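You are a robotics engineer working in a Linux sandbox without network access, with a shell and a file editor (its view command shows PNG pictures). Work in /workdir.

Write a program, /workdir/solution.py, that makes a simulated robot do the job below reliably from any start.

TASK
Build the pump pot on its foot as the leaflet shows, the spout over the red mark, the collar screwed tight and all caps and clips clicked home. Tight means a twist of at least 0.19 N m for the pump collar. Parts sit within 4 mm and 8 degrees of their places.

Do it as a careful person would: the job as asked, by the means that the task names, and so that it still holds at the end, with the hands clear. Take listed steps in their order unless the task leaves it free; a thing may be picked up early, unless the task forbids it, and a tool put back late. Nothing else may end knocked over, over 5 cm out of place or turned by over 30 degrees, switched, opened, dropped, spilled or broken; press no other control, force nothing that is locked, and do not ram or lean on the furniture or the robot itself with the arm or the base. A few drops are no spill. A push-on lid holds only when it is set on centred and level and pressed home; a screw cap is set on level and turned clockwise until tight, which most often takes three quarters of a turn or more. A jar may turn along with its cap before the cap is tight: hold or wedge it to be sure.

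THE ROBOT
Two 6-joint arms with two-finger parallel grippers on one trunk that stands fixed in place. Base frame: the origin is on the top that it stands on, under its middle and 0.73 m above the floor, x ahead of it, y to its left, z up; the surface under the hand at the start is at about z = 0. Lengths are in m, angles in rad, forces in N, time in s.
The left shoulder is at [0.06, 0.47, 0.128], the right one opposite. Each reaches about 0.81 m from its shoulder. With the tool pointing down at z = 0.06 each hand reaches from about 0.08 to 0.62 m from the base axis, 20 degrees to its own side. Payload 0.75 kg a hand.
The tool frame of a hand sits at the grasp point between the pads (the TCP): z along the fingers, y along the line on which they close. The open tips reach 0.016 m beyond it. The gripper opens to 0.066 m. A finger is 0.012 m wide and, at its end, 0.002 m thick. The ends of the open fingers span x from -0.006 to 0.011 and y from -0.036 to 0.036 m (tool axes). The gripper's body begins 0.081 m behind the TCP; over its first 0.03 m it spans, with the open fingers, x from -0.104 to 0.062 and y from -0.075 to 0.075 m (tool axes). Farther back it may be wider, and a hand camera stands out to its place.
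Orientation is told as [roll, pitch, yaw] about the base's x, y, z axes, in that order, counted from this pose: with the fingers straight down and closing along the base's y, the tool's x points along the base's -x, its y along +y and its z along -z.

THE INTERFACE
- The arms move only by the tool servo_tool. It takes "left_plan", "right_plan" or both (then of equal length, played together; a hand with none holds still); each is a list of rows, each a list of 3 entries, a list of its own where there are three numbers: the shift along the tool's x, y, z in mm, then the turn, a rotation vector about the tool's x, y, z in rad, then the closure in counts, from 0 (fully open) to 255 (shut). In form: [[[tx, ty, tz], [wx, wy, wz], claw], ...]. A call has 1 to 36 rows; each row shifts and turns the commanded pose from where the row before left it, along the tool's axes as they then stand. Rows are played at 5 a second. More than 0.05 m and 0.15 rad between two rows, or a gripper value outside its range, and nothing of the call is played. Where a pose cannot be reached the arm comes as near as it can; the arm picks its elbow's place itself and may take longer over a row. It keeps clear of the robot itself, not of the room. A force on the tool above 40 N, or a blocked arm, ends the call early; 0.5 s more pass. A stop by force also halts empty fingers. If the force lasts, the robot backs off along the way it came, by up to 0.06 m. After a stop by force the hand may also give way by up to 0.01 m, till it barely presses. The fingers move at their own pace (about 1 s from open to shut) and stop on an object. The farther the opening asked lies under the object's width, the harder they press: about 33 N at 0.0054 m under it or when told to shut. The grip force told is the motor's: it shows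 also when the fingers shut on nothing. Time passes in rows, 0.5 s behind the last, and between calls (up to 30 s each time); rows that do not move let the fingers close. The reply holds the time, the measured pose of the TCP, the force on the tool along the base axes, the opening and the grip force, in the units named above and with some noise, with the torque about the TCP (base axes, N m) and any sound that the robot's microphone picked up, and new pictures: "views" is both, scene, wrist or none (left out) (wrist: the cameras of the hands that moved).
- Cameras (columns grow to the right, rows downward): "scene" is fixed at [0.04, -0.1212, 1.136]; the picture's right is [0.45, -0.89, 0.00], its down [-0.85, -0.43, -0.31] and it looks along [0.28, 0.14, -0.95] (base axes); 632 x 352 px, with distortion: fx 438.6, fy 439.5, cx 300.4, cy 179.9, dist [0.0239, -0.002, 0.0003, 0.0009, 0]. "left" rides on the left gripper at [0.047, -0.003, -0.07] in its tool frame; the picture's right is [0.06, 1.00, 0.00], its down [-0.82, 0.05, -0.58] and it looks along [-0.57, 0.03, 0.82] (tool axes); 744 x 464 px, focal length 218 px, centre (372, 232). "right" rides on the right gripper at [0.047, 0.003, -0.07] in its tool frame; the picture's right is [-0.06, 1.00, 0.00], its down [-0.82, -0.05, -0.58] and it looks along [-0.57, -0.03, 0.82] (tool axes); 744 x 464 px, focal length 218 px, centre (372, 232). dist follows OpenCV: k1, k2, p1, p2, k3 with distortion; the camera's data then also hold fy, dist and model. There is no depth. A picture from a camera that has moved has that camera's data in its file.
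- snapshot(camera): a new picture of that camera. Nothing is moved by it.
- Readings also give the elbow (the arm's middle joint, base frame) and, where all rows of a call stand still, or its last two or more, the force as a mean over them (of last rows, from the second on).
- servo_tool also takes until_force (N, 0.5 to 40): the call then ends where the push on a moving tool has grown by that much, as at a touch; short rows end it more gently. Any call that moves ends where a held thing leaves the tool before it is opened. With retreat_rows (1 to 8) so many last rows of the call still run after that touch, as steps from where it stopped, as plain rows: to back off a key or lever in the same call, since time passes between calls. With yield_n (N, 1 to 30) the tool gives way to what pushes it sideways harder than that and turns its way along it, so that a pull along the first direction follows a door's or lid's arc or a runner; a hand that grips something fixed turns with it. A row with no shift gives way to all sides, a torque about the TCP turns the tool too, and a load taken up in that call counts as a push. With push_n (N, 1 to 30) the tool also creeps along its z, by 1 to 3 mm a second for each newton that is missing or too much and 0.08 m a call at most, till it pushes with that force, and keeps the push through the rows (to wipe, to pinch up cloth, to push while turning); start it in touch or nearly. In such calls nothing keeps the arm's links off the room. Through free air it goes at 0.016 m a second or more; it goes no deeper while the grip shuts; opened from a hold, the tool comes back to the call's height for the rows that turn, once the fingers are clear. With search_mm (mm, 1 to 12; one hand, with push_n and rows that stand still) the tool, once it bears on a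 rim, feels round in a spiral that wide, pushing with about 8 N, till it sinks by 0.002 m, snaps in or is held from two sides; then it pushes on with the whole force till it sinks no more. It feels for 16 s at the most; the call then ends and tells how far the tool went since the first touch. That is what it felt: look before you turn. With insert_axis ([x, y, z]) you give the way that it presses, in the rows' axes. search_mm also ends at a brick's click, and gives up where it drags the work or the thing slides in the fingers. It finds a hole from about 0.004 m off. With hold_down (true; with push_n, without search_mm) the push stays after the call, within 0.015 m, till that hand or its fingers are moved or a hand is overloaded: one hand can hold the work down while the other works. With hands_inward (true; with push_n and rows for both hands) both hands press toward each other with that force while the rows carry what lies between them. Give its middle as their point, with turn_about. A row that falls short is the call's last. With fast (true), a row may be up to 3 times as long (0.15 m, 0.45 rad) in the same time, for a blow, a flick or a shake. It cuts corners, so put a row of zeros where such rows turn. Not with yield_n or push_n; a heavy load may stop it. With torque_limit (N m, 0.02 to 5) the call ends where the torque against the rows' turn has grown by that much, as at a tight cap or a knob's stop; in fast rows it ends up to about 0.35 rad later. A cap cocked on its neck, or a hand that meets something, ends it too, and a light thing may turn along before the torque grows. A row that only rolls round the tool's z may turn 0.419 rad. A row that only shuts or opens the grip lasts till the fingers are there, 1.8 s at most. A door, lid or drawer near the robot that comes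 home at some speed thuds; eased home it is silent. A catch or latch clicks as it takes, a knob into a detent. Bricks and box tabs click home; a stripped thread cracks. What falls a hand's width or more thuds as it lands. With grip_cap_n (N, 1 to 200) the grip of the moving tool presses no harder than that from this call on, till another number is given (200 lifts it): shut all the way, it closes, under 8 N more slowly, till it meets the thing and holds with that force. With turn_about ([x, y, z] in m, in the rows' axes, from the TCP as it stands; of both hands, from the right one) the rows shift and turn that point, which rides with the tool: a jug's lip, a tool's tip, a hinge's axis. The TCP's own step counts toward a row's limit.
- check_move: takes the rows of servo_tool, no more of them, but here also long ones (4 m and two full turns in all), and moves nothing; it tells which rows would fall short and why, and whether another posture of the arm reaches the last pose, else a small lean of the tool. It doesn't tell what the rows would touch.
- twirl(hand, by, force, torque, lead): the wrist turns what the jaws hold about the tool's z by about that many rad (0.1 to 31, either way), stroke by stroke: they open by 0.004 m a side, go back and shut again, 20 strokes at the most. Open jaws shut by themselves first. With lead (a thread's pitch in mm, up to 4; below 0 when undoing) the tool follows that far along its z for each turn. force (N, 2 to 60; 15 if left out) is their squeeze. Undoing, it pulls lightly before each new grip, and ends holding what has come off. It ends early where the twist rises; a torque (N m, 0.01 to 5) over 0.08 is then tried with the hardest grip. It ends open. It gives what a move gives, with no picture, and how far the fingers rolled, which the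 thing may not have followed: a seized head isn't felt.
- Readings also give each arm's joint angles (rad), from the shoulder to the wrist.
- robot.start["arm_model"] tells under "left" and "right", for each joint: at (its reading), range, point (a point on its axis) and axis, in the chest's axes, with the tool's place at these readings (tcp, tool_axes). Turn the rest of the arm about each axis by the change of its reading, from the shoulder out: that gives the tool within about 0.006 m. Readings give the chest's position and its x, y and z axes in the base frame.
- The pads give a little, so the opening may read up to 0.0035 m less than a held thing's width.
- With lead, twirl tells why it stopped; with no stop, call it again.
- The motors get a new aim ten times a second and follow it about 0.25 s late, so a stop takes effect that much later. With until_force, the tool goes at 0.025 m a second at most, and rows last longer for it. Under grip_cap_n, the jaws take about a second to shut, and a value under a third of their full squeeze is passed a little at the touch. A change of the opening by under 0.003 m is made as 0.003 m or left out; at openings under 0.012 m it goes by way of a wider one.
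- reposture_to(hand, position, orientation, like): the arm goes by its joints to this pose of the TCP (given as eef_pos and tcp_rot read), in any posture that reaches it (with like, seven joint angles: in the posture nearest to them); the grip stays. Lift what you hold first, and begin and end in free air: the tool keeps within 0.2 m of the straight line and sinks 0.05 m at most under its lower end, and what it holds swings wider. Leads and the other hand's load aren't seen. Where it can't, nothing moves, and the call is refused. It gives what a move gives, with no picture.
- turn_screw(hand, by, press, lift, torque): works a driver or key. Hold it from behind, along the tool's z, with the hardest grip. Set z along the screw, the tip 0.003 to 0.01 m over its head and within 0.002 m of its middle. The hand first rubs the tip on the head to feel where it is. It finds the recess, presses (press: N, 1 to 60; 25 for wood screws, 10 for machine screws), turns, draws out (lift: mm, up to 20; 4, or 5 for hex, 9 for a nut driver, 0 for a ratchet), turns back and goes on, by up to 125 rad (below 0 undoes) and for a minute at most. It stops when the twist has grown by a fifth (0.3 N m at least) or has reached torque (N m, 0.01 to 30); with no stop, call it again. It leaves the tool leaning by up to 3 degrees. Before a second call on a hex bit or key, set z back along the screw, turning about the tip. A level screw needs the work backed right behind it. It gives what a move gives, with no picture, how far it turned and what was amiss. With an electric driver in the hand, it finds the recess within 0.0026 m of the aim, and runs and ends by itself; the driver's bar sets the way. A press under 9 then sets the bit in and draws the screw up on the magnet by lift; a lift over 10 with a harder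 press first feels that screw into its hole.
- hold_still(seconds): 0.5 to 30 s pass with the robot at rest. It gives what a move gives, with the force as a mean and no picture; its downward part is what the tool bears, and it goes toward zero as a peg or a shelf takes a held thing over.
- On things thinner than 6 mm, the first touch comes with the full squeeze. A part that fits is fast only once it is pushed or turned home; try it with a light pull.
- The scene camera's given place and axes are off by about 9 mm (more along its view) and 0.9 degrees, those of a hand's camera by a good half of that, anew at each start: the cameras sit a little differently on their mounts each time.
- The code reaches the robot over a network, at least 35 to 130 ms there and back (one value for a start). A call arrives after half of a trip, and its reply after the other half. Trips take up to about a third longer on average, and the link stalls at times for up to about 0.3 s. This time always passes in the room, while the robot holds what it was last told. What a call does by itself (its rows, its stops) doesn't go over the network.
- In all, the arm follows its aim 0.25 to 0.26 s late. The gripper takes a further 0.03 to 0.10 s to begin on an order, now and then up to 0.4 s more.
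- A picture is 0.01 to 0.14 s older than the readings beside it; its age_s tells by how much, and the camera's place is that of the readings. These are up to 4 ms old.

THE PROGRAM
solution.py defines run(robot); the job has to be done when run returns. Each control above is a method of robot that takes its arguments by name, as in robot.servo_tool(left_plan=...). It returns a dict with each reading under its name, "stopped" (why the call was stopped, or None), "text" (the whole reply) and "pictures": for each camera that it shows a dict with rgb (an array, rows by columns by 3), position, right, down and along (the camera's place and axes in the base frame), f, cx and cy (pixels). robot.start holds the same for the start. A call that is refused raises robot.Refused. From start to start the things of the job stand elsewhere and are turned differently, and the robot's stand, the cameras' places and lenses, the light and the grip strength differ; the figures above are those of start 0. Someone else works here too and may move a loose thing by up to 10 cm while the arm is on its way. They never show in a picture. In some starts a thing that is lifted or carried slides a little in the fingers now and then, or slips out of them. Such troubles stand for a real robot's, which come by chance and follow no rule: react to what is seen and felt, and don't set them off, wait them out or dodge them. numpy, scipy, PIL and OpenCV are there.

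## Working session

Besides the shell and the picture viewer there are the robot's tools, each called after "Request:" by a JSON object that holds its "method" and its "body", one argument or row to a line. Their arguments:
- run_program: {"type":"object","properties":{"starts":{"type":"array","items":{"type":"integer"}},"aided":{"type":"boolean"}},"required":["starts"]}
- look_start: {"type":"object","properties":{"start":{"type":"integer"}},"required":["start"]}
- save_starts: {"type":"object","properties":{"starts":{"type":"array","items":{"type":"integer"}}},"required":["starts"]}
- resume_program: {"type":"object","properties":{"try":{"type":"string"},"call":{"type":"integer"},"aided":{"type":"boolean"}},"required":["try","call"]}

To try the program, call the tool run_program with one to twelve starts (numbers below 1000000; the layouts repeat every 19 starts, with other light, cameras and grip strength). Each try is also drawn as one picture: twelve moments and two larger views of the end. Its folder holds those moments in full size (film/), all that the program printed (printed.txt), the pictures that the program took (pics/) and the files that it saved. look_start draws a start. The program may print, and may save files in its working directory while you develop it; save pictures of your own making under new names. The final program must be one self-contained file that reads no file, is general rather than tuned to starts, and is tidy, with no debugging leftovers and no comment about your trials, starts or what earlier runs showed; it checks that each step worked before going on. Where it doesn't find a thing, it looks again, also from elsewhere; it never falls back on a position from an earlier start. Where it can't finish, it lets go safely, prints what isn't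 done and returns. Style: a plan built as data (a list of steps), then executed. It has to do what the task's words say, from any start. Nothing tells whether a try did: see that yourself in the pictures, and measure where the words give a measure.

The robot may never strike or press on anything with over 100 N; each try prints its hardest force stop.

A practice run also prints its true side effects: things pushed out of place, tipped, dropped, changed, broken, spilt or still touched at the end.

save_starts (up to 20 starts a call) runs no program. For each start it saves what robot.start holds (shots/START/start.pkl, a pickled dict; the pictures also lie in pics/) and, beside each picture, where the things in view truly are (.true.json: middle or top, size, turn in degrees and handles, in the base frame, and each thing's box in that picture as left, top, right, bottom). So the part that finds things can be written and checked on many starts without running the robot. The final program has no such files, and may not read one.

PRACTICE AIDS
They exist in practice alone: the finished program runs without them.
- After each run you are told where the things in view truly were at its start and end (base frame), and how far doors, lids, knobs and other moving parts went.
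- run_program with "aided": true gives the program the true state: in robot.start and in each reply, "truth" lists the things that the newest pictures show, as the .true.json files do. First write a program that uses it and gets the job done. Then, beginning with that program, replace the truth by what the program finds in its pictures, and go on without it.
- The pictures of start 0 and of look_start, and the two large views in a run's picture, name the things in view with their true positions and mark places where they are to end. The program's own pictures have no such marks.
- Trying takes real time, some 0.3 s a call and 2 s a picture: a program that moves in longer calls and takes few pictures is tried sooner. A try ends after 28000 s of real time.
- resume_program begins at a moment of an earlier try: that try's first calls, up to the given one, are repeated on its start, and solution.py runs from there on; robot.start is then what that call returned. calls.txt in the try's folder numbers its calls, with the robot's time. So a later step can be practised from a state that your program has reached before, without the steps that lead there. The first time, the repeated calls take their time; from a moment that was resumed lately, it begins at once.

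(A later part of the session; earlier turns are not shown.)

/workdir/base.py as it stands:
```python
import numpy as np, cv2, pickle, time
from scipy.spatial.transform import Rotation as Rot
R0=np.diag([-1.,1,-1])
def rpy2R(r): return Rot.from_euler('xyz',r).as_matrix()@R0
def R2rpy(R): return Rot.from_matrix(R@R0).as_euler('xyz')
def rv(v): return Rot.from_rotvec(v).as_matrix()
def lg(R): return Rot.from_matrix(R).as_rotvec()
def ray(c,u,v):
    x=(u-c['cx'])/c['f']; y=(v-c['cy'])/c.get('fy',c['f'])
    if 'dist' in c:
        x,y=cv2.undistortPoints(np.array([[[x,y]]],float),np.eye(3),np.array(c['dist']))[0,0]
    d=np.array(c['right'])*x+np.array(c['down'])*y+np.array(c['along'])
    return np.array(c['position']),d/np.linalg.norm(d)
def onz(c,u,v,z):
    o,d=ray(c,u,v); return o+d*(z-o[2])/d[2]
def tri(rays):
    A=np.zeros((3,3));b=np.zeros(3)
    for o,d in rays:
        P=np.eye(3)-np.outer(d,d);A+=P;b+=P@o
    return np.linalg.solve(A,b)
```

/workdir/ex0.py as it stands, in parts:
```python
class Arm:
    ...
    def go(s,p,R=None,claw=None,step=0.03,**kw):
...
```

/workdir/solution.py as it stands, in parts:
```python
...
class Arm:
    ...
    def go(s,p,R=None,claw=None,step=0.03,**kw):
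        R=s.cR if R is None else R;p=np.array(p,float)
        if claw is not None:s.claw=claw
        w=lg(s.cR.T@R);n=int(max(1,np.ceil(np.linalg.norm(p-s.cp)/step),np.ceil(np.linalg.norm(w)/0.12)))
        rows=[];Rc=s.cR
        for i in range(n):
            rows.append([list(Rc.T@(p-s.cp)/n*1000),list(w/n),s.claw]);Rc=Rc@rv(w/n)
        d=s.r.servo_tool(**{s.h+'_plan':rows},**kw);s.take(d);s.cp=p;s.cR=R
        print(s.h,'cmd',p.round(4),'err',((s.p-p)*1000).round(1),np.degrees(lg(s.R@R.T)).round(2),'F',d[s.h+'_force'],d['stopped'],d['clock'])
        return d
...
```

View /workdir/runs/003_start1/film.png

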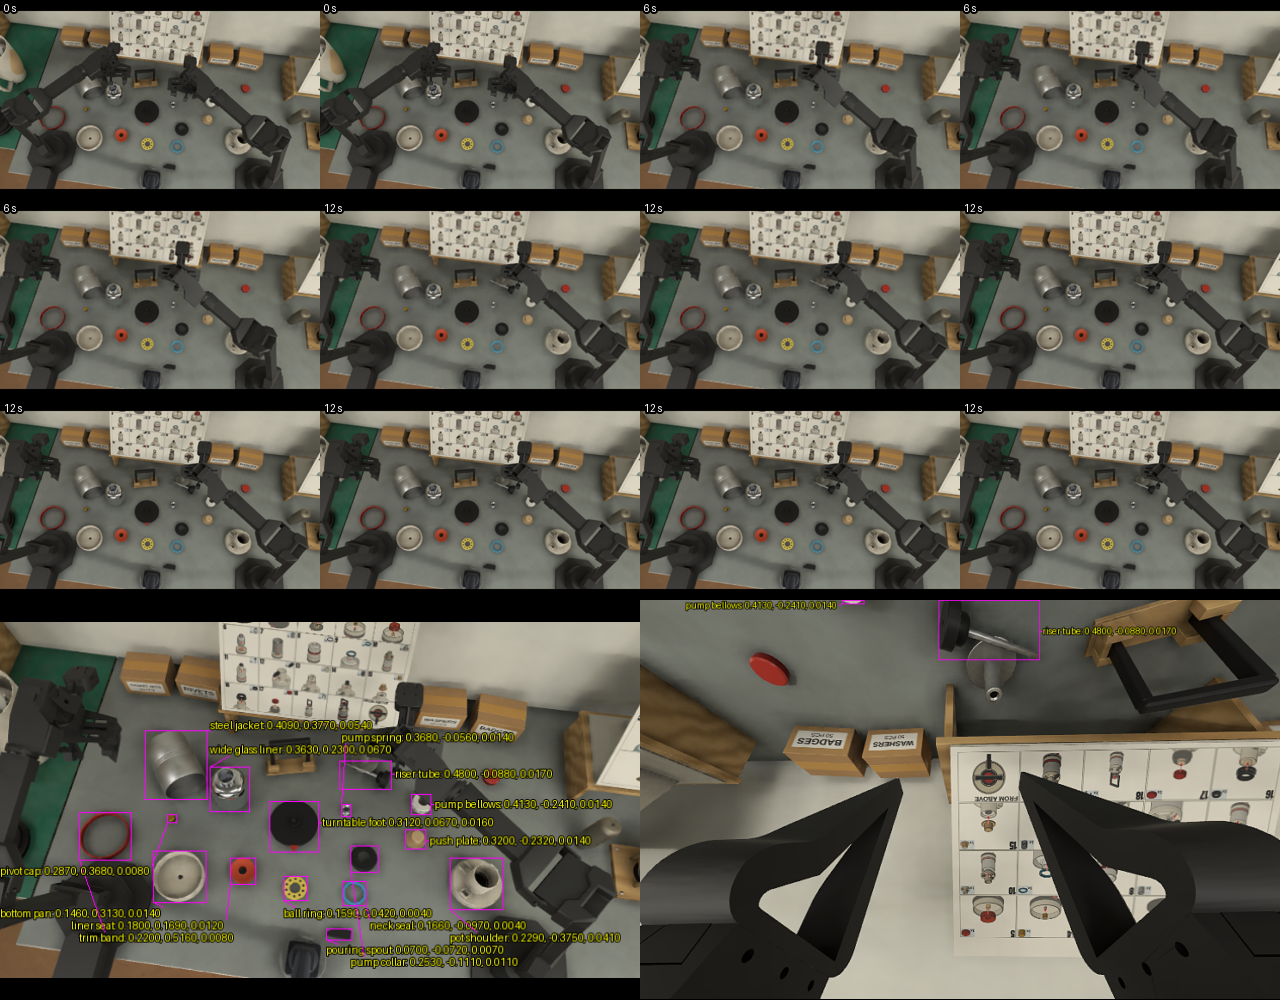

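```bash
cd /workdir; cat >> base.py <<'EOF'
def Rz(a): c,s=np.cos(a),np.sin(a); return np.array([[c,-s,0],[s,c,0],[0,0,1.]])
def Ry(a): c,s=np.cos(a),np.sin(a); return np.array([[c,0,s],[0,1.,0],[-s,0,c]])
def Rx(a): c,s=np.cos(a),np.sin(a); return np.array([[1.,0,0],[0,c,-s],[0,s,c]])
SG={'left':-1,'right':1}
LO=np.array([-3.054,-1.815,0.2,-3.054,-1.833,-3.054]);HI=np.array([3.054,1.222,3.107,3.054,2.199,3.054])
L1=np.hypot(.3,.06);A1=np.arctan2(.06,.3);L2=.3;L3=.2
def q6(q): q=np.array(q);return q[[0,1,3,4,5,6]]
def fk(h,q):
    s=SG[h];R=Rz(s*q[0]);p=np.array([.06,-s*.47,.128]);R=R@Ry(q[1]);p=p+R@[.06,0,.3];R=R@Ry(q[2]);p=p+R@[0,0,L2]
    R=R@Rz(s*q[3])@Ry(q[4])@Rz(s*q[5]);return p+R[:,2]*L3,R
def ik(h,p,R,flip=False):
    s=SG[h];w=np.array(p)-R[:,2]*L3-[.06,-s*.47,.128];hd=np.arctan2(w[1],w[0]);r=np.hypot(w[0],w[1]);D=np.linalg.norm(w)
    c=(D*D-L1*L1-L2*L2)/(2*L1*L2)
    if abs(c)>1: return None
    b=np.arccos(c);a=np.arctan2(r,w[2])-np.arctan2(L2*np.sin(b),L1+L2*np.cos(b))
    M=(Rz(hd)@Ry(a+b)).T@R
    t=np.arccos(np.clip(M[2,2],-1,1));u=np.arctan2(M[1,2],M[0,2]);v=np.arctan2(M[2,1],-M[2,0])
    if flip: t=-t;u=u-np.sign(u)*np.pi;v=v-np.sign(v)*np.pi
    return np.array([s*hd,a-A1,b+A1,s*u,t,s*v])
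EOF
python3 -c "
from base import *
d=pickle.load(open(f'shots/0/start.pkl','rb'))
for h in ('left','right'):
    q=q6(d[h+'_joint angles']);p,R=fk(h,q);print(p,d[h+'_eef_pos'],R2rpy(R),d[h+'_tcp_rot'],ik(h,p,R),q)
print(fk('right',q6([0.89, 0.257, 0.0, 1.23, -0.403, 1.353, 0.911]))[0],R2rpy(fk('right',q6([0.89, 0.257, 0.0, 1.23, -0.403, 1.353, 0.911]))[1]))
c=d['pictures']['scene']
for u,v in ((730,275),(778,0)):
    o,dd=ray(c,u/3,v/3);print(o+dd*(0.305-o[1])/dd[1])
print(onz(c,1340/3,150/3,0.32))
for y in (0.22,0.08,-0.06):
  for z in (0.2,0.3,0.4):
    h='left' if y>0 else 'right'
    print(y,z,ik(h,[0.5,y,z],rpy2R([0,-1.0,-0.0])))
"

```

```text
[0.35832836 0.21666348 0.20919016] [0.3578, 0.217, 0.2097] [6.49673753e-03 1.07579416e-02 8.89407177e-05] [0.007, 0.011, 0.0] [0.703 0.115 1.489 0.002 1.55  0.703] [0.703 0.115 1.489 0.002 1.55  0.703]
[ 0.33468056 -0.11674679  0.24130537] [0.3343, -0.117, 0.2417] [-0.00857535  0.00918113  0.00029901] [-0.009, 0.009, 0.0] [0.909 0.33  1.077 0.002 1.747 0.909] [0.909 0.33  1.077 0.002 1.747 0.909]
[ 0.42875932 -0.13640379  0.25262169] [-0.02106744 -0.50097467  0.01205471]
[0.52783074 0.305      0.02956769]
[0.66595361 0.305      0.25384594]
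[ 0.68451144 -0.15069524  0.32      ]
0.22 0.2 [ 0.7438167   0.10439014  1.84920118 -1.12839451  0.68214306  1.48420443]
0.22 0.3 [ 0.7438167   0.03261477  1.59762808 -0.84798674  0.86290112  1.09660618]
0.22 0.4 [ 0.7438167   0.07249515  1.21035751 -0.68746966  1.11486319  0.80826267]
0.08 0.2 [ 0.96230099  0.44193565  1.34881594 -1.0218227   0.94306455  1.42471001]
0.08 0.3 [ 0.96230099  0.41898826  1.05023235 -0.86678741  1.13321886  1.12250525]
0.08 0.4 None
-0.06 0.2 [ 0.98554694  0.50132168  1.2511012  -1.00296345  0.98269382  1.39981566]
-0.06 0.3 [ 0.98554694  0.4944166   0.92763906 -0.86053098  1.18139643  1.09971764]
-0.06 0.4 None
```

```bash
cd /workdir; cat > plan_leaf.py <<'EOF'
from base import *
rng=np.random.default_rng(0)
n=np.array([-0.866,0,0.5]);up=np.array([0.5,0,0.866]);b=np.array([0.528,0.305,0.03])
G=np.array([[0,y,0.016] for y in(-.036,.036)]+[[x,y,z] for x in(-.104,.07) for y in (-.075,.075) for z in (-.081,-.14)])
cam=np.array([.047,0,-.07]);al=np.array([-.57,0,.82]);dn=np.array([-.82,0,-.57])
out=[]
for h,cols in (('left',(0,1,2)),('right',(3,4))):
  qp=None
  for col in cols:
    for row in (range(4) if col%2==0 else range(3,-1,-1)):
        P=b+up*(0.04+row*0.075)+[0,-(0.05+col*0.089),0]
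        best=None
        for it in range(6000):
            pit=rng.uniform(-1.9,-0.3);yaw=rng.uniform(-.7,.7);roll=rng.uniform(-0.3,0.3)
            R=rpy2R([0,pit,yaw])@Rz(roll)
            v=rng.uniform(-0.7,-0.5)
            d=R@(al+dn*v);dep=rng.uniform(0.05,0.25)
            p=P-d*dep-R@cam
            W=p+G@R.T
            if ((W-b)@n).min()<0.035 or W[:,2].min()<0.16: continue
            q=ik(h,p,R)
            if q is None or q[2]<0.55 or q[4]<0.3 or (q<LO+.1).any() or (q>HI-.1).any(): continue
            sc=abs(d@n)/dep**2
            if best is None or sc>best[0]: best=(sc,p,R,q,dep)
        print(h,col,row,best[0]**.5*218*.089,best[1].round(3),R2rpy(best[2]).round(2),best[3].round(2))
        out.append((h,col,row,best[1].round(4).tolist(),R2rpy(best[2]).round(3).tolist()))
open('leafposes.py','w').write('POSES='+repr(out)+'\n')
EOF
python3 plan_leaf.py
sed -n '1,/^def run/p' ex0.py | head -n -1 > arm0.py
cat > ex1.py <<'EOF'
def run(robot):
    A={h:Arm(robot,h) for h in('left','right')}
    A['right'].go([0.3,-0.4,0.3])
    A['left'].go([0.36,0.22,0.26])
    S=[];last='left'
    for h,col,row,p,r in POSES:
        if h!=last: A['left'].go([0.4,0.4,0.33]);A['right'].go([0.4,-0.1,0.26]);last=h
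        A[h].go(p,rpy2R(r));d=A[h].go(p,views='wrist');S.append((col,row,d['pictures'][h]))
    pickle.dump(S,open('S.pkl','wb'))
EOF
cat base.py arm0.py leafposes.py ex1.py > solution.py
```

```text
left 0 0 136.97904047131598 [0.504 0.231 0.177] [ 0.14 -0.79  0.16] [ 0.75  0.26  1.6  -0.85  1.04  1.33]
left 0 1 201.16926115521267 [0.56  0.262 0.197] [-0.11 -1.03 -0.02] [ 0.5   0.14  1.83 -1.08  0.34  1.31]
left 0 2 216.54929613770025 [0.585 0.259 0.245] [ 0.18 -1.47 -0.31] [ 0.51  0.19  1.89 -2.34  0.55  2.44]
left 0 3 237.0895277260743 [0.627 0.259 0.298] [-2.39 -1.2   2.61] [ 0.6   0.46  1.54 -2.18  1.09  2.52]
left 1 3 232.66495103088133 [0.626 0.163 0.305] [-2.82 -1.51  2.94] [ 0.73  0.52  1.27 -1.84  0.89  1.93]
left 1 2 222.57588952379285 [0.587 0.158 0.241] [ 1.24 -1.36 -1.28] [ 0.75  0.41  1.58 -1.93  0.78  1.91]
left 1 1 205.96820142691004 [0.561 0.169 0.197] [ 0.   -1.05 -0.12] [ 0.71  0.31  1.59 -1.11  0.57  1.37]
left 1 0 139.7964621014976 [0.528 0.178 0.175] [-0.05 -0.62 -0.33] [ 0.6   0.29  1.49 -0.16  0.75  0.33]
left 2 0 139.52497326193176 [0.506 0.064 0.176] [ 0.05 -0.77  0.16] [ 0.95  0.69  0.88 -0.73  1.31  1.24]
left 2 1 191.9832341174623 [0.548 0.073 0.195] [ 0.16 -1.13 -0.15] [ 0.92  0.57  1.23 -1.2   0.91  1.46]
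left 2 2 226.2822482891364 [0.587 0.079 0.244] [-1.1  -1.39  1.26] [ 0.91  0.72  1.04 -1.58  1.07  1.89]
left 2 3 220.9654205546875 [0.622 0.088 0.298] [-2.14 -1.26  2.14] [ 0.82  0.69  1.07 -1.94  0.91  2.21]
right 3 3 216.39035746489375 [ 0.62  -0.014  0.302] [-2.09 -1.41  2.28] [ 0.85  0.78  0.83 -1.76  0.66  1.6 ]
right 3 2 222.69201450270128 [ 0.59  -0.01   0.243] [-0.49 -1.42  0.53] [ 0.94  0.84  0.78 -1.44  0.91  1.46]
right 3 1 208.1551519408972 [ 0.561 -0.005  0.193] [-0.31 -1.03  0.42] [ 0.95  0.82  0.74 -0.94  1.    1.  ]
right 3 0 140.7785294329072 [ 0.486 -0.022  0.171] [-0.05 -0.93  0.24] [ 1.    0.54  1.25 -0.89  0.85  1.22]
right 4 0 136.77424043306087 [ 0.525 -0.103  0.174] [-0.01 -0.58  0.14] [ 0.78  0.53  1.1  -0.39  1.08  0.76]
right 4 1 196.2580137819525 [ 0.56  -0.096  0.196] [-0.27 -0.95  0.42] [ 0.82  0.5   1.26 -0.9   0.77  1.01]
right 4 2 222.9094813082723 [ 0.592 -0.092  0.246] [-0.8  -1.25  0.88] [ 0.83  0.54  1.25 -1.49  0.76  1.43]
right 4 3 221.46624160215708 [ 0.628 -0.095  0.305] [-1.11 -1.29  1.25] [ 0.76  0.56  1.08 -1.46  0.63  1.27]
```

Request:
{"method": "run_program", "body": {
  "starts": [0]
}}

```text
start 0: the program ran to its end; ended at 56 s after 44 calls; force stops 4, the hardest at 52 N; side effects: pump pot leaflet is still touched; picture: runs/004_start0/film.png
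truly, at the start (base frame, m): turntable foot middle [0.263, 0.023, 0.016], turned -89.0 degrees; ball ring middle [0.125, 0.324, 0.004], turned 134.0 degrees; bottom pan middle [0.254, 0.353, 0.014], turned -90.0 degrees; liner seat middle [0.114, 0.044, 0.012], turned -155.0 degrees; wide glass liner middle [0.387, 0.287, 0.067], turned -78.0 degrees; trim band middle [0.219, 0.516, 0.008], turned -18.0 degrees; neck seal middle [0.149, -0.074, 0.004], turned -174.0 degrees; riser tube middle [0.458, -0.214, 0.015], turned 38.0 degrees; pump bellows middle [0.277, -0.085, 0.014], turned 172.0 degrees; pump spring middle [0.312, -0.395, 0.014], turned -89.0 degrees; push plate middle [0.153, -0.173, 0.014], turned -179.0 degrees; pivot cap middle [0.288, 0.161, 0.008], turned 64.0 degrees; steel jacket middle [0.4, 0.467, 0.054], turned -97.0 degrees; pot shoulder middle [0.255, -0.194, 0.041], turned -88.0 degrees; pouring spout middle [0.269, 0.231, 0.007], turned -138.0 degrees; pump collar middle [0.262, -0.328, 0.011], turned -74.0 degrees
truly, at the end (base frame, m): turntable foot middle [0.263, 0.023, 0.016], turned -89.0 degrees; ball ring middle [0.125, 0.324, 0.004], turned 134.0 degrees; bottom pan middle [0.254, 0.353, 0.014], turned -90.0 degrees; liner seat middle [0.114, 0.044, 0.012], turned -155.0 degrees; wide glass liner middle [0.387, 0.287, 0.067], turned -78.0 degrees; trim band middle [0.219, 0.516, 0.008], turned -18.0 degrees; neck seal middle [0.149, -0.074, 0.004], turned -174.0 degrees; riser tube middle [0.458, -0.214, 0.015], turned 38.0 degrees; pump bellows middle [0.277, -0.085, 0.014], turned 172.0 degrees; pump spring middle [0.312, -0.395, 0.014], turned -89.0 degrees; push plate middle [0.153, -0.173, 0.014], turned -179.0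 degrees; pivot cap middle [0.288, 0.161, 0.008], turned 64.0 degrees; steel jacket middle [0.4, 0.467, 0.054], turned -97.0 degrees; pot shoulder middle [0.255, -0.194, 0.041], turned -88.0 degrees; pouring spout middle [0.269, 0.231, 0.007], turned -138.0 degrees; pump collar middle [0.262, -0.328, 0.011], turned -74.0 degrees
 0.0787 0.244 ] err [-117.2  -27.6  -40.9] [ 7.16 32.06 -0.84] F [-4.2, 7.9, -0.3] None 28.4
left cmd [0.5874 0.0787 0.244 ] err [-115.6  -28.8  -40.5] [ 7.16 31.67 -0.7 ] F [-4.2, 7.9, -1.3] None 29.2
left cmd [0.6217 0.0879 0.2979] err [-97.6 -45.5 -74.8] [ 7.99 32.61 -1.02] F [-5.7, -4.0, 4.8] None 30.4
left cmd [0.6217 0.0879 0.2979] err [-96.8 -45.5 -73.9] [ 7.92 32.39 -1.11] F [-6.1, -2.6, 3.0] None 31.1
left cmd [0.4  0.4  0.33] err [-26.8 -47.2  78.1] [ 6.73 31.33 -0.67] F [1.6, -2.1, 3.7] None 34.4
right cmd [ 0.4  -0.1   0.26] err [ 3.3 -1.6 -0.6] [-0.   0.4  0. ] F [-3.3, -3.0, -1.8] None 37.3
right cmd [ 0.6198 -0.0137  0.3021] err [ 0.2 19.3  6.9] [ 0.19  2.12 -4.54] F [-6.6, 2.3, 6.9] None 40.9
right cmd [ 0.6198 -0.0137  0.3021] err [ 1.  20.1  7.5] [-0.    1.3  -4.32] F [-4.6, 3.0, 6.3] None 41.6
right cmd [ 0.5905 -0.0099  0.2432] err [-2.3 18.2 42.4] [ 0.63 -3.18 -1.07] F [-2.1, 6.9, 18.7] None 42.8
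right cmd [ 0.5905 -0.0099  0.2432] err [-3.3 18.  40.7] [ 0.99 -2.76 -1.39] F [-6.9, 3.1, 14.9] None 43.6
right cmd [ 0.5612 -0.0052  0.193 ] err [-5.9 17.9 41.1] [-0.6  -2.82 -0.05] F [-11.2, 0.7, 19.8] None 45.0
right cmd [ 0.5612 -0.0052  0.193 ] err [-6.6 17.8 39.8] [-0.56 -2.35 -0.06] F [-9.0, 1.0, 17.7] None 45.8
right cmd [ 0.4865 -0.0216  0.1707] err [56.4 32.  42.3] [-6.5  -4.78 -4.27] F [-5.6, -0.4, 9.5] None 47.0
right cmd [ 0.4865 -0.0216  0.1707] err [56.4 32.  42.2] [-6.56 -4.8  -4.3 ] F [-6.4, 0.0, 11.7] None 47.8
right cmd [ 0.525  -0.1031  0.174 ] err [-7.1 70.4  4.5] [-5.55 -0.12 -0.44] F [-7.8, 7.8, 9.6] None 49.2
right cmd [ 0.525  -0.1031  0.174 ] err [-7.  70.   4.4] [-5.55  0.12 -0.45] F [-7.9, 8.1, 7.9] None 50.0
right cmd [ 0.5605 -0.0957  0.1956] err [-38.3  62.2   0.3] [-2.91 19.7  -5.23] F [-2.3, -2.6, -0.9] stopped in row 4 (right hand): the force on the tool passed its limit at 45 N (the readings are from after the stop); the commanded pose is now the measured one 51.4
right cmd [ 0.5605 -0.0957  0.1956] err [-39.1  62.2  -0.6] [-2.98 19.98 -5.35] F [-2.1, -2.2, -0.7] None 52.2
right cmd [ 0.5918 -0.0924  0.2458] err [-52.9  64.4 -35.7] [-2.82 31.65 -4.76] F [-13.8, -9.7, 1.8] None 53.4
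right cmd [ 0.5918 -0.0924  0.2458] err [-52.9  64.4 -35.7] [-2.87 31.62 -4.86] F [-12.1, -9.4, 1.1] None 54.2
right cmd [ 0.6284 -0.0946  0.3047] err [-84.7  69.9 -87.3] [-3.32 35.7  -8.16] F [-10.1, -2.8, 6.5] None 55.2
right cmd [ 0.6284 -0.0946  0.3047] err [-84.7  69.9 -87.1] [-3.23 35.68 -8.11] F [-6.8, -0.2, 5.5] None 56.0
```

```bash
cd /workdir; head -24 runs/004_start0/printed.txt | cut -c1-220; python3 -c "
from base import *
S=pickle.load(open('runs/004_start0/S.pkl','rb'))
ims=[cv2.resize(p['rgb'][::-1,::-1,::-1],None,fx=.55,fy=.55,interpolation=cv2.INTER_AREA) for c,r,p in S]
cv2.imwrite('v/a.png',np.vstack([np.hstack(ims[i*4:i*4+4]) for i in range(5)]))
"
```

```text
right cmd [ 0.3 -0.4  0.3] err [ 3.   1.3 -3.4] [0.52 0.17 0.11] F [5.1, 2.0, 2.8] None 2.6
left cmd [0.36 0.22 0.26] err [-4.  -0.7 -3.3] [0.11 0.06 0.11] F [-3.3, 3.2, -3.0] None 3.6
left cmd [0.5042 0.2314 0.1771] err [-1.4 -1.1 10.6] [-1.17 -0.32  0.03] F [-4.9, 0.4, 6.8] None 5.7
left cmd [0.5042 0.2314 0.1771] err [-1.3 -1.3 10.5] [-1.   -0.58 -0.13] F [-6.0, 0.6, 8.2] None 6.5
left cmd [0.5605 0.2619 0.1974] err [-52.5 -33.5 -10.6] [ 5.92 10.22 11.69] F [-4.2, 4.0, -2.2] stopped in row 4 (left hand): the force on the tool passed its limit at 52 N (the readings are from after the stop); the com
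left cmd [0.5605 0.2619 0.1974] err [-52.7 -33.7 -10.4] [ 5.91 10.22 11.75] F [-3.0, 3.8, -1.8] None 8.5
left cmd [0.585  0.2591 0.2448] err [-64.2 -39.6 -25.2] [ 5.15 18.83 11.86] F [-2.4, 1.9, -1.4] stopped in row 4 (left hand): the force on the tool passed its limit at 46 N (the readings are from after the stop); the com
left cmd [0.585  0.2591 0.2448] err [-66.7 -38.5 -30.3] [ 4.94 21.01 12.2 ] F [-1.6, 1.3, -1.9] None 11.2
left cmd [0.6268 0.2589 0.2979] err [-88.8 -40.3 -45.3] [ 7.52 30.85  1.78] F [-3.0, -0.9, 4.8] stopped in row 5 (left hand): the force on the tool passed its limit at 41 N (the readings are from after the stop); the com
left cmd [0.6268 0.2589 0.2979] err [-89.  -40.6 -46. ] [ 7.53 31.05  1.47] F [-4.2, -1.0, 3.0] None 13.4
left cmd [0.6257 0.1629 0.3047] err [-89.1 -38.  -55.3] [ 7.66 30.89  1.45] F [-5.1, 5.9, -1.5] None 14.7
left cmd [0.6257 0.1629 0.3047] err [-89.2 -38.6 -55.3] [ 7.53 31.04  1.33] F [-4.2, 6.3, -1.9] None 15.5
left cmd [0.5874 0.1579 0.2413] err [-110.   -35.4  -41.3] [ 8.24 31.3   1.95] F [3.6, -6.1, 0.1] None 16.7
left cmd [0.5874 0.1579 0.2413] err [-110.9  -34.9  -41.7] [ 8.43 31.66  1.93] F [4.6, -6.7, -0.5] None 17.5
left cmd [0.561  0.1688 0.1969] err [-134.4  -32.   -22.7] [ 9.16 31.74  1.18] F [0.6, -0.4, -3.2] None 19.1
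left cmd [0.561  0.1688 0.1969] err [-134.9  -32.2  -22.6] [ 8.91 31.91  1.2 ] F [-1.2, -0.9, -3.0] None 19.9
left cmd [0.528  0.1779 0.1746] err [-142.3  -28.9   13. ] [ 7.87 30.58  1.18] F [-4.5, 3.9, -3.1] None 21.5
left cmd [0.528  0.1779 0.1746] err [-142.6  -29.5   14. ] [ 7.61 30.78  1.2 ] F [-3.9, 3.0, -2.7] None 22.3
left cmd [0.5062 0.0643 0.1759] err [-134.6  -23.6   11.4] [ 6.9  31.54 -0.52] F [-2.8, 5.1, -1.2] None 24.0
left cmd [0.5062 0.0643 0.1759] err [-134.8  -23.4   11.7] [ 7.05 31.4  -0.17] F [-1.9, 3.9, -0.6] None 24.8
left cmd [0.5479 0.0729 0.1949] err [-134.2  -26.1  -29.1] [ 8.36 32.66  0.35] F [4.6, -8.3, 0.9] None 26.2
left cmd [0.5479 0.0729 0.1949] err [-133.9  -26.1  -29.4] [ 8.4  32.53  0.13] F [4.3, -7.9, 1.3] None 27.0
left cmd [0.5874 0.0787 0.244 ] err [-117.2  -27.6  -40.9] [ 7.16 32.06 -0.84] F [-4.2, 7.9, -0.3] None 28.4
left cmd [0.5874 0.0787 0.244 ] err [-115.6  -28.8  -40.5] [ 7.16 31.67 -0.7 ] F [-4.2, 7.9, -1.3] None 29.2
```

View /workdir/v/a.png

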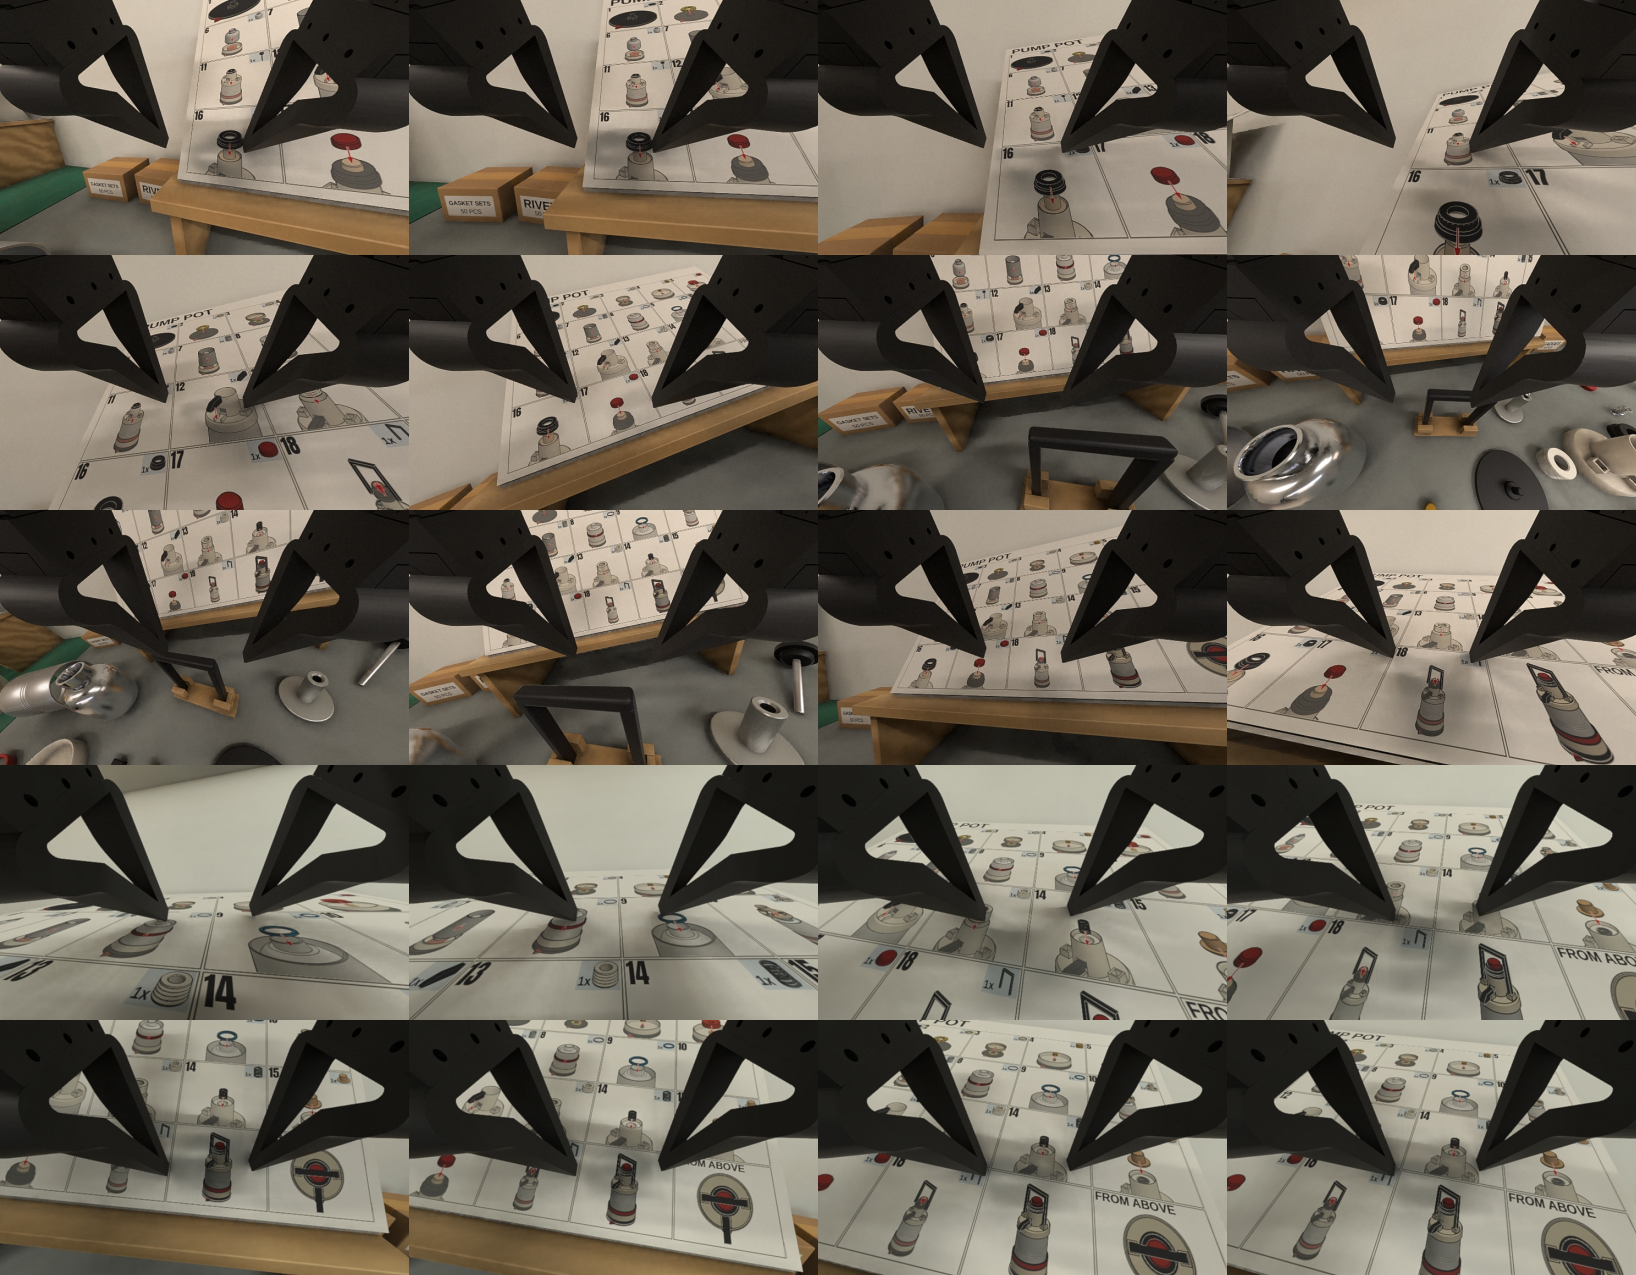

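```bash
cd /workdir; python3 -c "
from base import *
d=pickle.load(open(f'shots/0/start.pkl','rb'))
c=d['pictures']['scene']
for u,v in ((730,275),(778,0)):
    o,dd=ray(c,u/3,v/3);print(o+dd*(0.262-o[1])/dd[1])
S=pickle.load(open('runs/004_start0/S.pkl','rb'))
def R(i,u,v): return ray(S[i][2],743-(u-409*(i%4))/.55,463-(v-255*(i//4))/.55)
print('top left',tri([R(2,1006,41),R(5,545,303),R(3,1440,93)]))
print('top right',tri([R(5,757,264),ray(c,1340/3,150/3),R(10,1165,535)]))
print('bot left',tri([R(0,178,179),R(5,505,485),R(10,893,693)]))
"

```

```text
[0.47861272 0.262      0.14119742]
[0.60280015 0.262      0.34284787]
top left [0.6355905  0.22923763 0.37829928]
top right [ 0.6112503  -0.16378423  0.35994813]
bot left [0.53021818 0.26566634 0.12369972]
```

```bash
cd /workdir; sed -i 's/b=np.array(\[0.528,0.305,0.03\])/b=np.array([0.485,0.262,0.135])/; s/up\*(0.04+row\*0.075)+\[0,-(0.05+col\*0.089),0\]/up*(0.04+row*0.066)+[0,-(0.048+col*0.08),0]/; s/min()<0.035 or W\[:,2\].min()<0.16/min()<0.04 or W[:,2].min()<0.17/; s/pit=rng.uniform(-1.9,-0.3);yaw=rng.uniform(-.7,.7);roll=rng.uniform(-0.3,0.3)/pit=rng.uniform(-1.25,-0.3);yaw=rng.uniform(-.1,.1);roll=0/; s/or q\[4\]<0.3/or abs(q[4])<0.15/' plan_leaf.py; python3 plan_leaf.py | cut -c1-70
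sed -i "s/s.take(d);s.cp=p;s.cR=R/s.take(d);s.cp,s.cR=(s.p.copy(),s.R.copy()) if d['stopped'] else (p,R)/" arm0.py
sed -i "s/A\['left'\].go(\[0.4,0.4,0.33\]);A\['right'\].go(\[0.4,-0.1,0.26\])/A['left'].go([0.4,0.4,0.36]);A['right'].go([0.4,-0.1,0.33],rpy2R([0,-1,0]))/" ex1.py
cat base.py arm0.py leafposes.py ex1.py > solution.py
```

```text
left 0 0 213.6427395606657 [0.474 0.212 0.231] [ 0.   -1.22  0.06] [ 0
left 0 1 207.62224006831448 [0.507 0.213 0.288] [ 0.   -1.18  0.04] [ 
left 0 2 210.78653249480502 [0.541 0.215 0.349] [ 0.   -1.16 -0.03] [ 
left 0 3 207.50169761172788 [0.571 0.212 0.402] [ 0.   -1.21  0.07] [ 
left 1 3 210.0573076275504 [0.572 0.134 0.403] [ 0.   -1.2  -0.01] [ 0
left 1 2 205.8359262320215 [0.539 0.135 0.344] [ 0.   -1.19 -0.03] [ 0
left 1 1 207.44270937309605 [0.505 0.134 0.286] [ 0.   -1.23  0.01] [ 
left 1 0 209.17141203022675 [0.472 0.136 0.229] [ 0.   -1.24 -0.07] [ 
left 2 0 215.26829836708552 [0.476 0.053 0.231] [-0.   -1.2   0.02] [ 
left 2 1 206.9909358845038 [0.504 0.055 0.29 ] [-0.   -1.2  -0.02] [ 1
left 2 2 206.39219754118963 [0.535 0.055 0.345] [ 0.   -1.24 -0.03] [ 
left 2 3 167.67296144129298 [0.551 0.059 0.395] [ 0.   -1.25 -0.1 ] [ 
right 3 3 113.35403908221025 [ 0.482 -0.036  0.417] [-0.   -1.24  0.08
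right 3 2 204.607486481593 [ 0.536 -0.029  0.347] [-0.   -1.2   0.08] 
right 3 1 209.41151279740993 [ 0.509 -0.026  0.292] [ 0.   -1.13 -0.01
right 3 0 206.8546737311039 [ 0.475 -0.024  0.236] [-0.   -1.13 -0.07]
right 4 0 207.41811789005192 [ 0.472 -0.105  0.23 ] [ 0.   -1.21 -0.02
right 4 1 203.90196920476023 [ 0.504 -0.106  0.282] [-0.   -1.25 -0.01
right 4 2 214.511265759769 [ 0.539 -0.105  0.343] [ 0.   -1.24 -0.05] 
right 4 3 205.04749682437946 [ 0.568 -0.107  0.405] [-0.   -1.21  0.02
```

Request:
{"method": "run_program", "body": {
  "starts": [0],
  "aided": true
}}

```text
start 0: the program ran to its end; ended at 51 s after 44 calls; force stops 0; side effects: none; picture: runs/005_start0/film.png
truly, at the start (base frame, m): turntable foot middle [0.263, 0.023, 0.016], turned -89.0 degrees; ball ring middle [0.125, 0.324, 0.004], turned 134.0 degrees; bottom pan middle [0.254, 0.353, 0.014], turned -90.0 degrees; liner seat middle [0.114, 0.044, 0.012], turned -155.0 degrees; wide glass liner middle [0.387, 0.287, 0.067], turned -78.0 degrees; trim band middle [0.219, 0.516, 0.008], turned -18.0 degrees; neck seal middle [0.149, -0.074, 0.004], turned -174.0 degrees; riser tube middle [0.458, -0.214, 0.015], turned 38.0 degrees; pump bellows middle [0.277, -0.085, 0.014], turned 172.0 degrees; pump spring middle [0.312, -0.395, 0.014], turned -89.0 degrees; push plate middle [0.153, -0.173, 0.014], turned -179.0 degrees; pivot cap middle [0.288, 0.161, 0.008], turned 64.0 degrees; steel jacket middle [0.4, 0.467, 0.054], turned -97.0 degrees; pot shoulder middle [0.255, -0.194, 0.041], turned -88.0 degrees; pouring spout middle [0.269, 0.231, 0.007], turned -138.0 degrees; pump collar middle [0.262, -0.328, 0.011], turned -74.0 degrees
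truly, at the end (base frame, m): turntable foot middle [0.263, 0.023, 0.016], turned -89.0 degrees; ball ring middle [0.125, 0.324, 0.004], turned 134.0 degrees; bottom pan middle [0.254, 0.353, 0.014], turned -90.0 degrees; liner seat middle [0.114, 0.044, 0.012], turned -155.0 degrees; wide glass liner middle [0.387, 0.287, 0.067], turned -78.0 degrees; trim band middle [0.219, 0.516, 0.008], turned -18.0 degrees; neck seal middle [0.149, -0.074, 0.004], turned -174.0 degrees; riser tube middle [0.458, -0.214, 0.015], turned 38.0 degrees; pump bellows middle [0.277, -0.085, 0.014], turned 172.0 degrees; push plate middle [0.153, -0.173, 0.014], turned -179.0 degrees; pivot cap middle [0.288, 0.161, 0.008], turned 64.0 degrees; steel jacket middle [0.4, 0.467, 0.054], turned -97.0 degrees; pot shoulder middle [0.255, -0.194, 0.041], turned -88.0 degrees; pouring spout middle [0.269, 0.231, 0.007], turned -138.0 degrees; pump collar middle [0.262, -0.328, 0.011], turned -74.0 degrees; press cap middle [0.403, -0.411, 0.007], turned -137.0 degrees
2903] err [-2.1  2.3 -0.6] [ 0.17 -0.41  0.14] F [-3.9, 6.0, -1.0] None 24.0
left cmd [0.5038 0.0548 0.2903] err [-1.6  1.9  0.9] [-0.01 -0.46  0.06] F [-4.4, 7.2, -2.7] None 24.8
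left cmd [0.5354 0.0552 0.3451] err [-4.   0.   1.4] [ 0.13 -0.06 -0.37] F [-5.8, 7.0, -3.6] None 26.0
left cmd [0.5354 0.0552 0.3451] err [-3.7 -0.5  1.9] [-0.04  0.06 -0.34] F [-5.7, 6.9, -3.2] None 26.8
left cmd [0.5507 0.0593 0.395 ] err [-3.1 -0.6  1.6] [ 0.16 -0.25 -0.26] F [-6.5, 7.8, -5.3] None 27.8
left cmd [0.5507 0.0593 0.395 ] err [-3.  -1.5  1.9] [-0.02 -0.17 -0.34] F [-6.4, 8.6, -5.5] None 28.6
left cmd [0.4  0.4  0.36] err [ 1.9  1.5 -1.9] [ 0.02  0.17 -0.11] F [2.6, -2.0, 2.8] None 31.7
right cmd [ 0.4  -0.1   0.33] err [-3.9 -5.8  1.8] [ 0.16  0.51 -0.28] F [-2.1, -4.1, -2.7] None 34.5
right cmd [ 0.4819 -0.0358  0.4174] err [-4.2 -1.9  4.6] [0.09 0.01 0.39] F [-4.0, -8.6, -5.8] None 36.1
right cmd [ 0.4819 -0.0358  0.4174] err [-3.8 -1.4  5. ] [0.26 0.02 0.36] F [-4.5, -8.5, -7.0] None 36.9
right cmd [ 0.5362 -0.0288  0.3469] err [-2.8 -1.6  7.6] [ 0.57 -0.65 -0.04] F [0.1, 2.2, 2.6] None 38.1
right cmd [ 0.5362 -0.0288  0.3469] err [-2.5 -1.2  6.3] [ 0.57 -0.54 -0.04] F [1.5, 1.9, 2.9] None 38.8
right cmd [ 0.509  -0.0258  0.292 ] err [ 2.5  1.5 -3.3] [-0.34  0.29  0.13] F [3.5, 5.5, 3.1] None 40.2
right cmd [ 0.509  -0.0258  0.292 ] err [ 2.1  1.6 -4.5] [-0.42  0.4   0.21] F [4.3, 5.0, 1.2] None 41.0
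right cmd [ 0.4752 -0.024   0.2356] err [  2.9   2.8 -16. ] [-1.24  0.68  0.17] F [4.9, 8.6, 0.0] None 42.2
right cmd [ 0.4752 -0.024   0.2356] err [  2.6   2.4 -16.4] [-1.26  0.68  0.18] F [4.8, 8.9, 1.3] None 43.0
right cmd [ 0.4721 -0.1053  0.2304] err [  1.7   4.8 -10.1] [-0.91  0.98 -0.51] F [3.1, 6.0, -0.6] None 44.2
right cmd [ 0.4721 -0.1053  0.2304] err [  1.4   4.3 -10.5] [-1.04  0.86 -0.21] F [4.3, 6.1, 0.4] None 45.0
right cmd [ 0.5038 -0.1058  0.2819] err [  1.    0.2 -13.8] [-1.38  0.88  0.05] F [-0.4, 0.4, -3.1] None 46.1
right cmd [ 0.5038 -0.1058  0.2819] err [  1.4   0.3 -12.5] [-1.24  0.77  0.09] F [-0.8, -0.3, -2.6] None 46.9
right cmd [ 0.5394 -0.1046  0.3433] err [-5.5 -2.1  1.9] [0.19 0.11 0.31] F [-5.2, -5.2, -2.5] None 48.1
right cmd [ 0.5394 -0.1046  0.3433] err [-5.1 -2.   2.3] [0.34 0.15 0.23] F [-4.8, -6.7, -3.3] None 48.9
right cmd [ 0.5685 -0.1066  0.4047] err [-2.9 -0.8  1.4] [-0.1  -0.12 -0.1 ] F [-6.4, -7.3, -5.7] None 50.1
right cmd [ 0.5685 -0.1066  0.4047] err [-2.5 -0.8  1.8] [ 0.18 -0.06  0.08] F [-3.5, -4.1, -2.3] None 50.9
```

```bash
cd /workdir; cat > rect.py <<'EOF'
from base import *
S=pickle.load(open('runs/005_start0/S.pkl','rb'))
n=np.array([-0.866,0,0.5]);up=np.array([0.5,0,0.866]);b=np.array([0.485,0.262,0.135])
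C={}
for col,row,c in S:
    P=b+up*(0.04+row*0.066)+[0,-(0.048+col*0.08),0]
    u,v=np.meshgrid(np.linspace(-.06,.06,600),np.linspace(.045,-.055,500))
    X=P+u[...,None]*[0,-1,0]+v[...,None]*up-c['position']
    z=X@c['along'];mx=X@c['right']/z*c['f']+c['cx'];my=X@c['down']/z*c['f']+c['cy']
    C[3-row,col]=cv2.convertScaleAbs(cv2.remap(c['rgb'][...,::-1].copy(),mx.astype('f'),my.astype('f'),cv2.INTER_CUBIC),alpha=1.3)
L=[C[r,c] for r in range(4) for c in range(5)]+[C[0,0]*0]*4
for k in range(4): cv2.imwrite(f'v/leaf{k}.png',np.vstack([np.hstack(L[k*6:k*6+3]),np.hstack(L[k*6+3:k*6+6])]))
EOF
python3 rect.py
```

```text
(no output)
```

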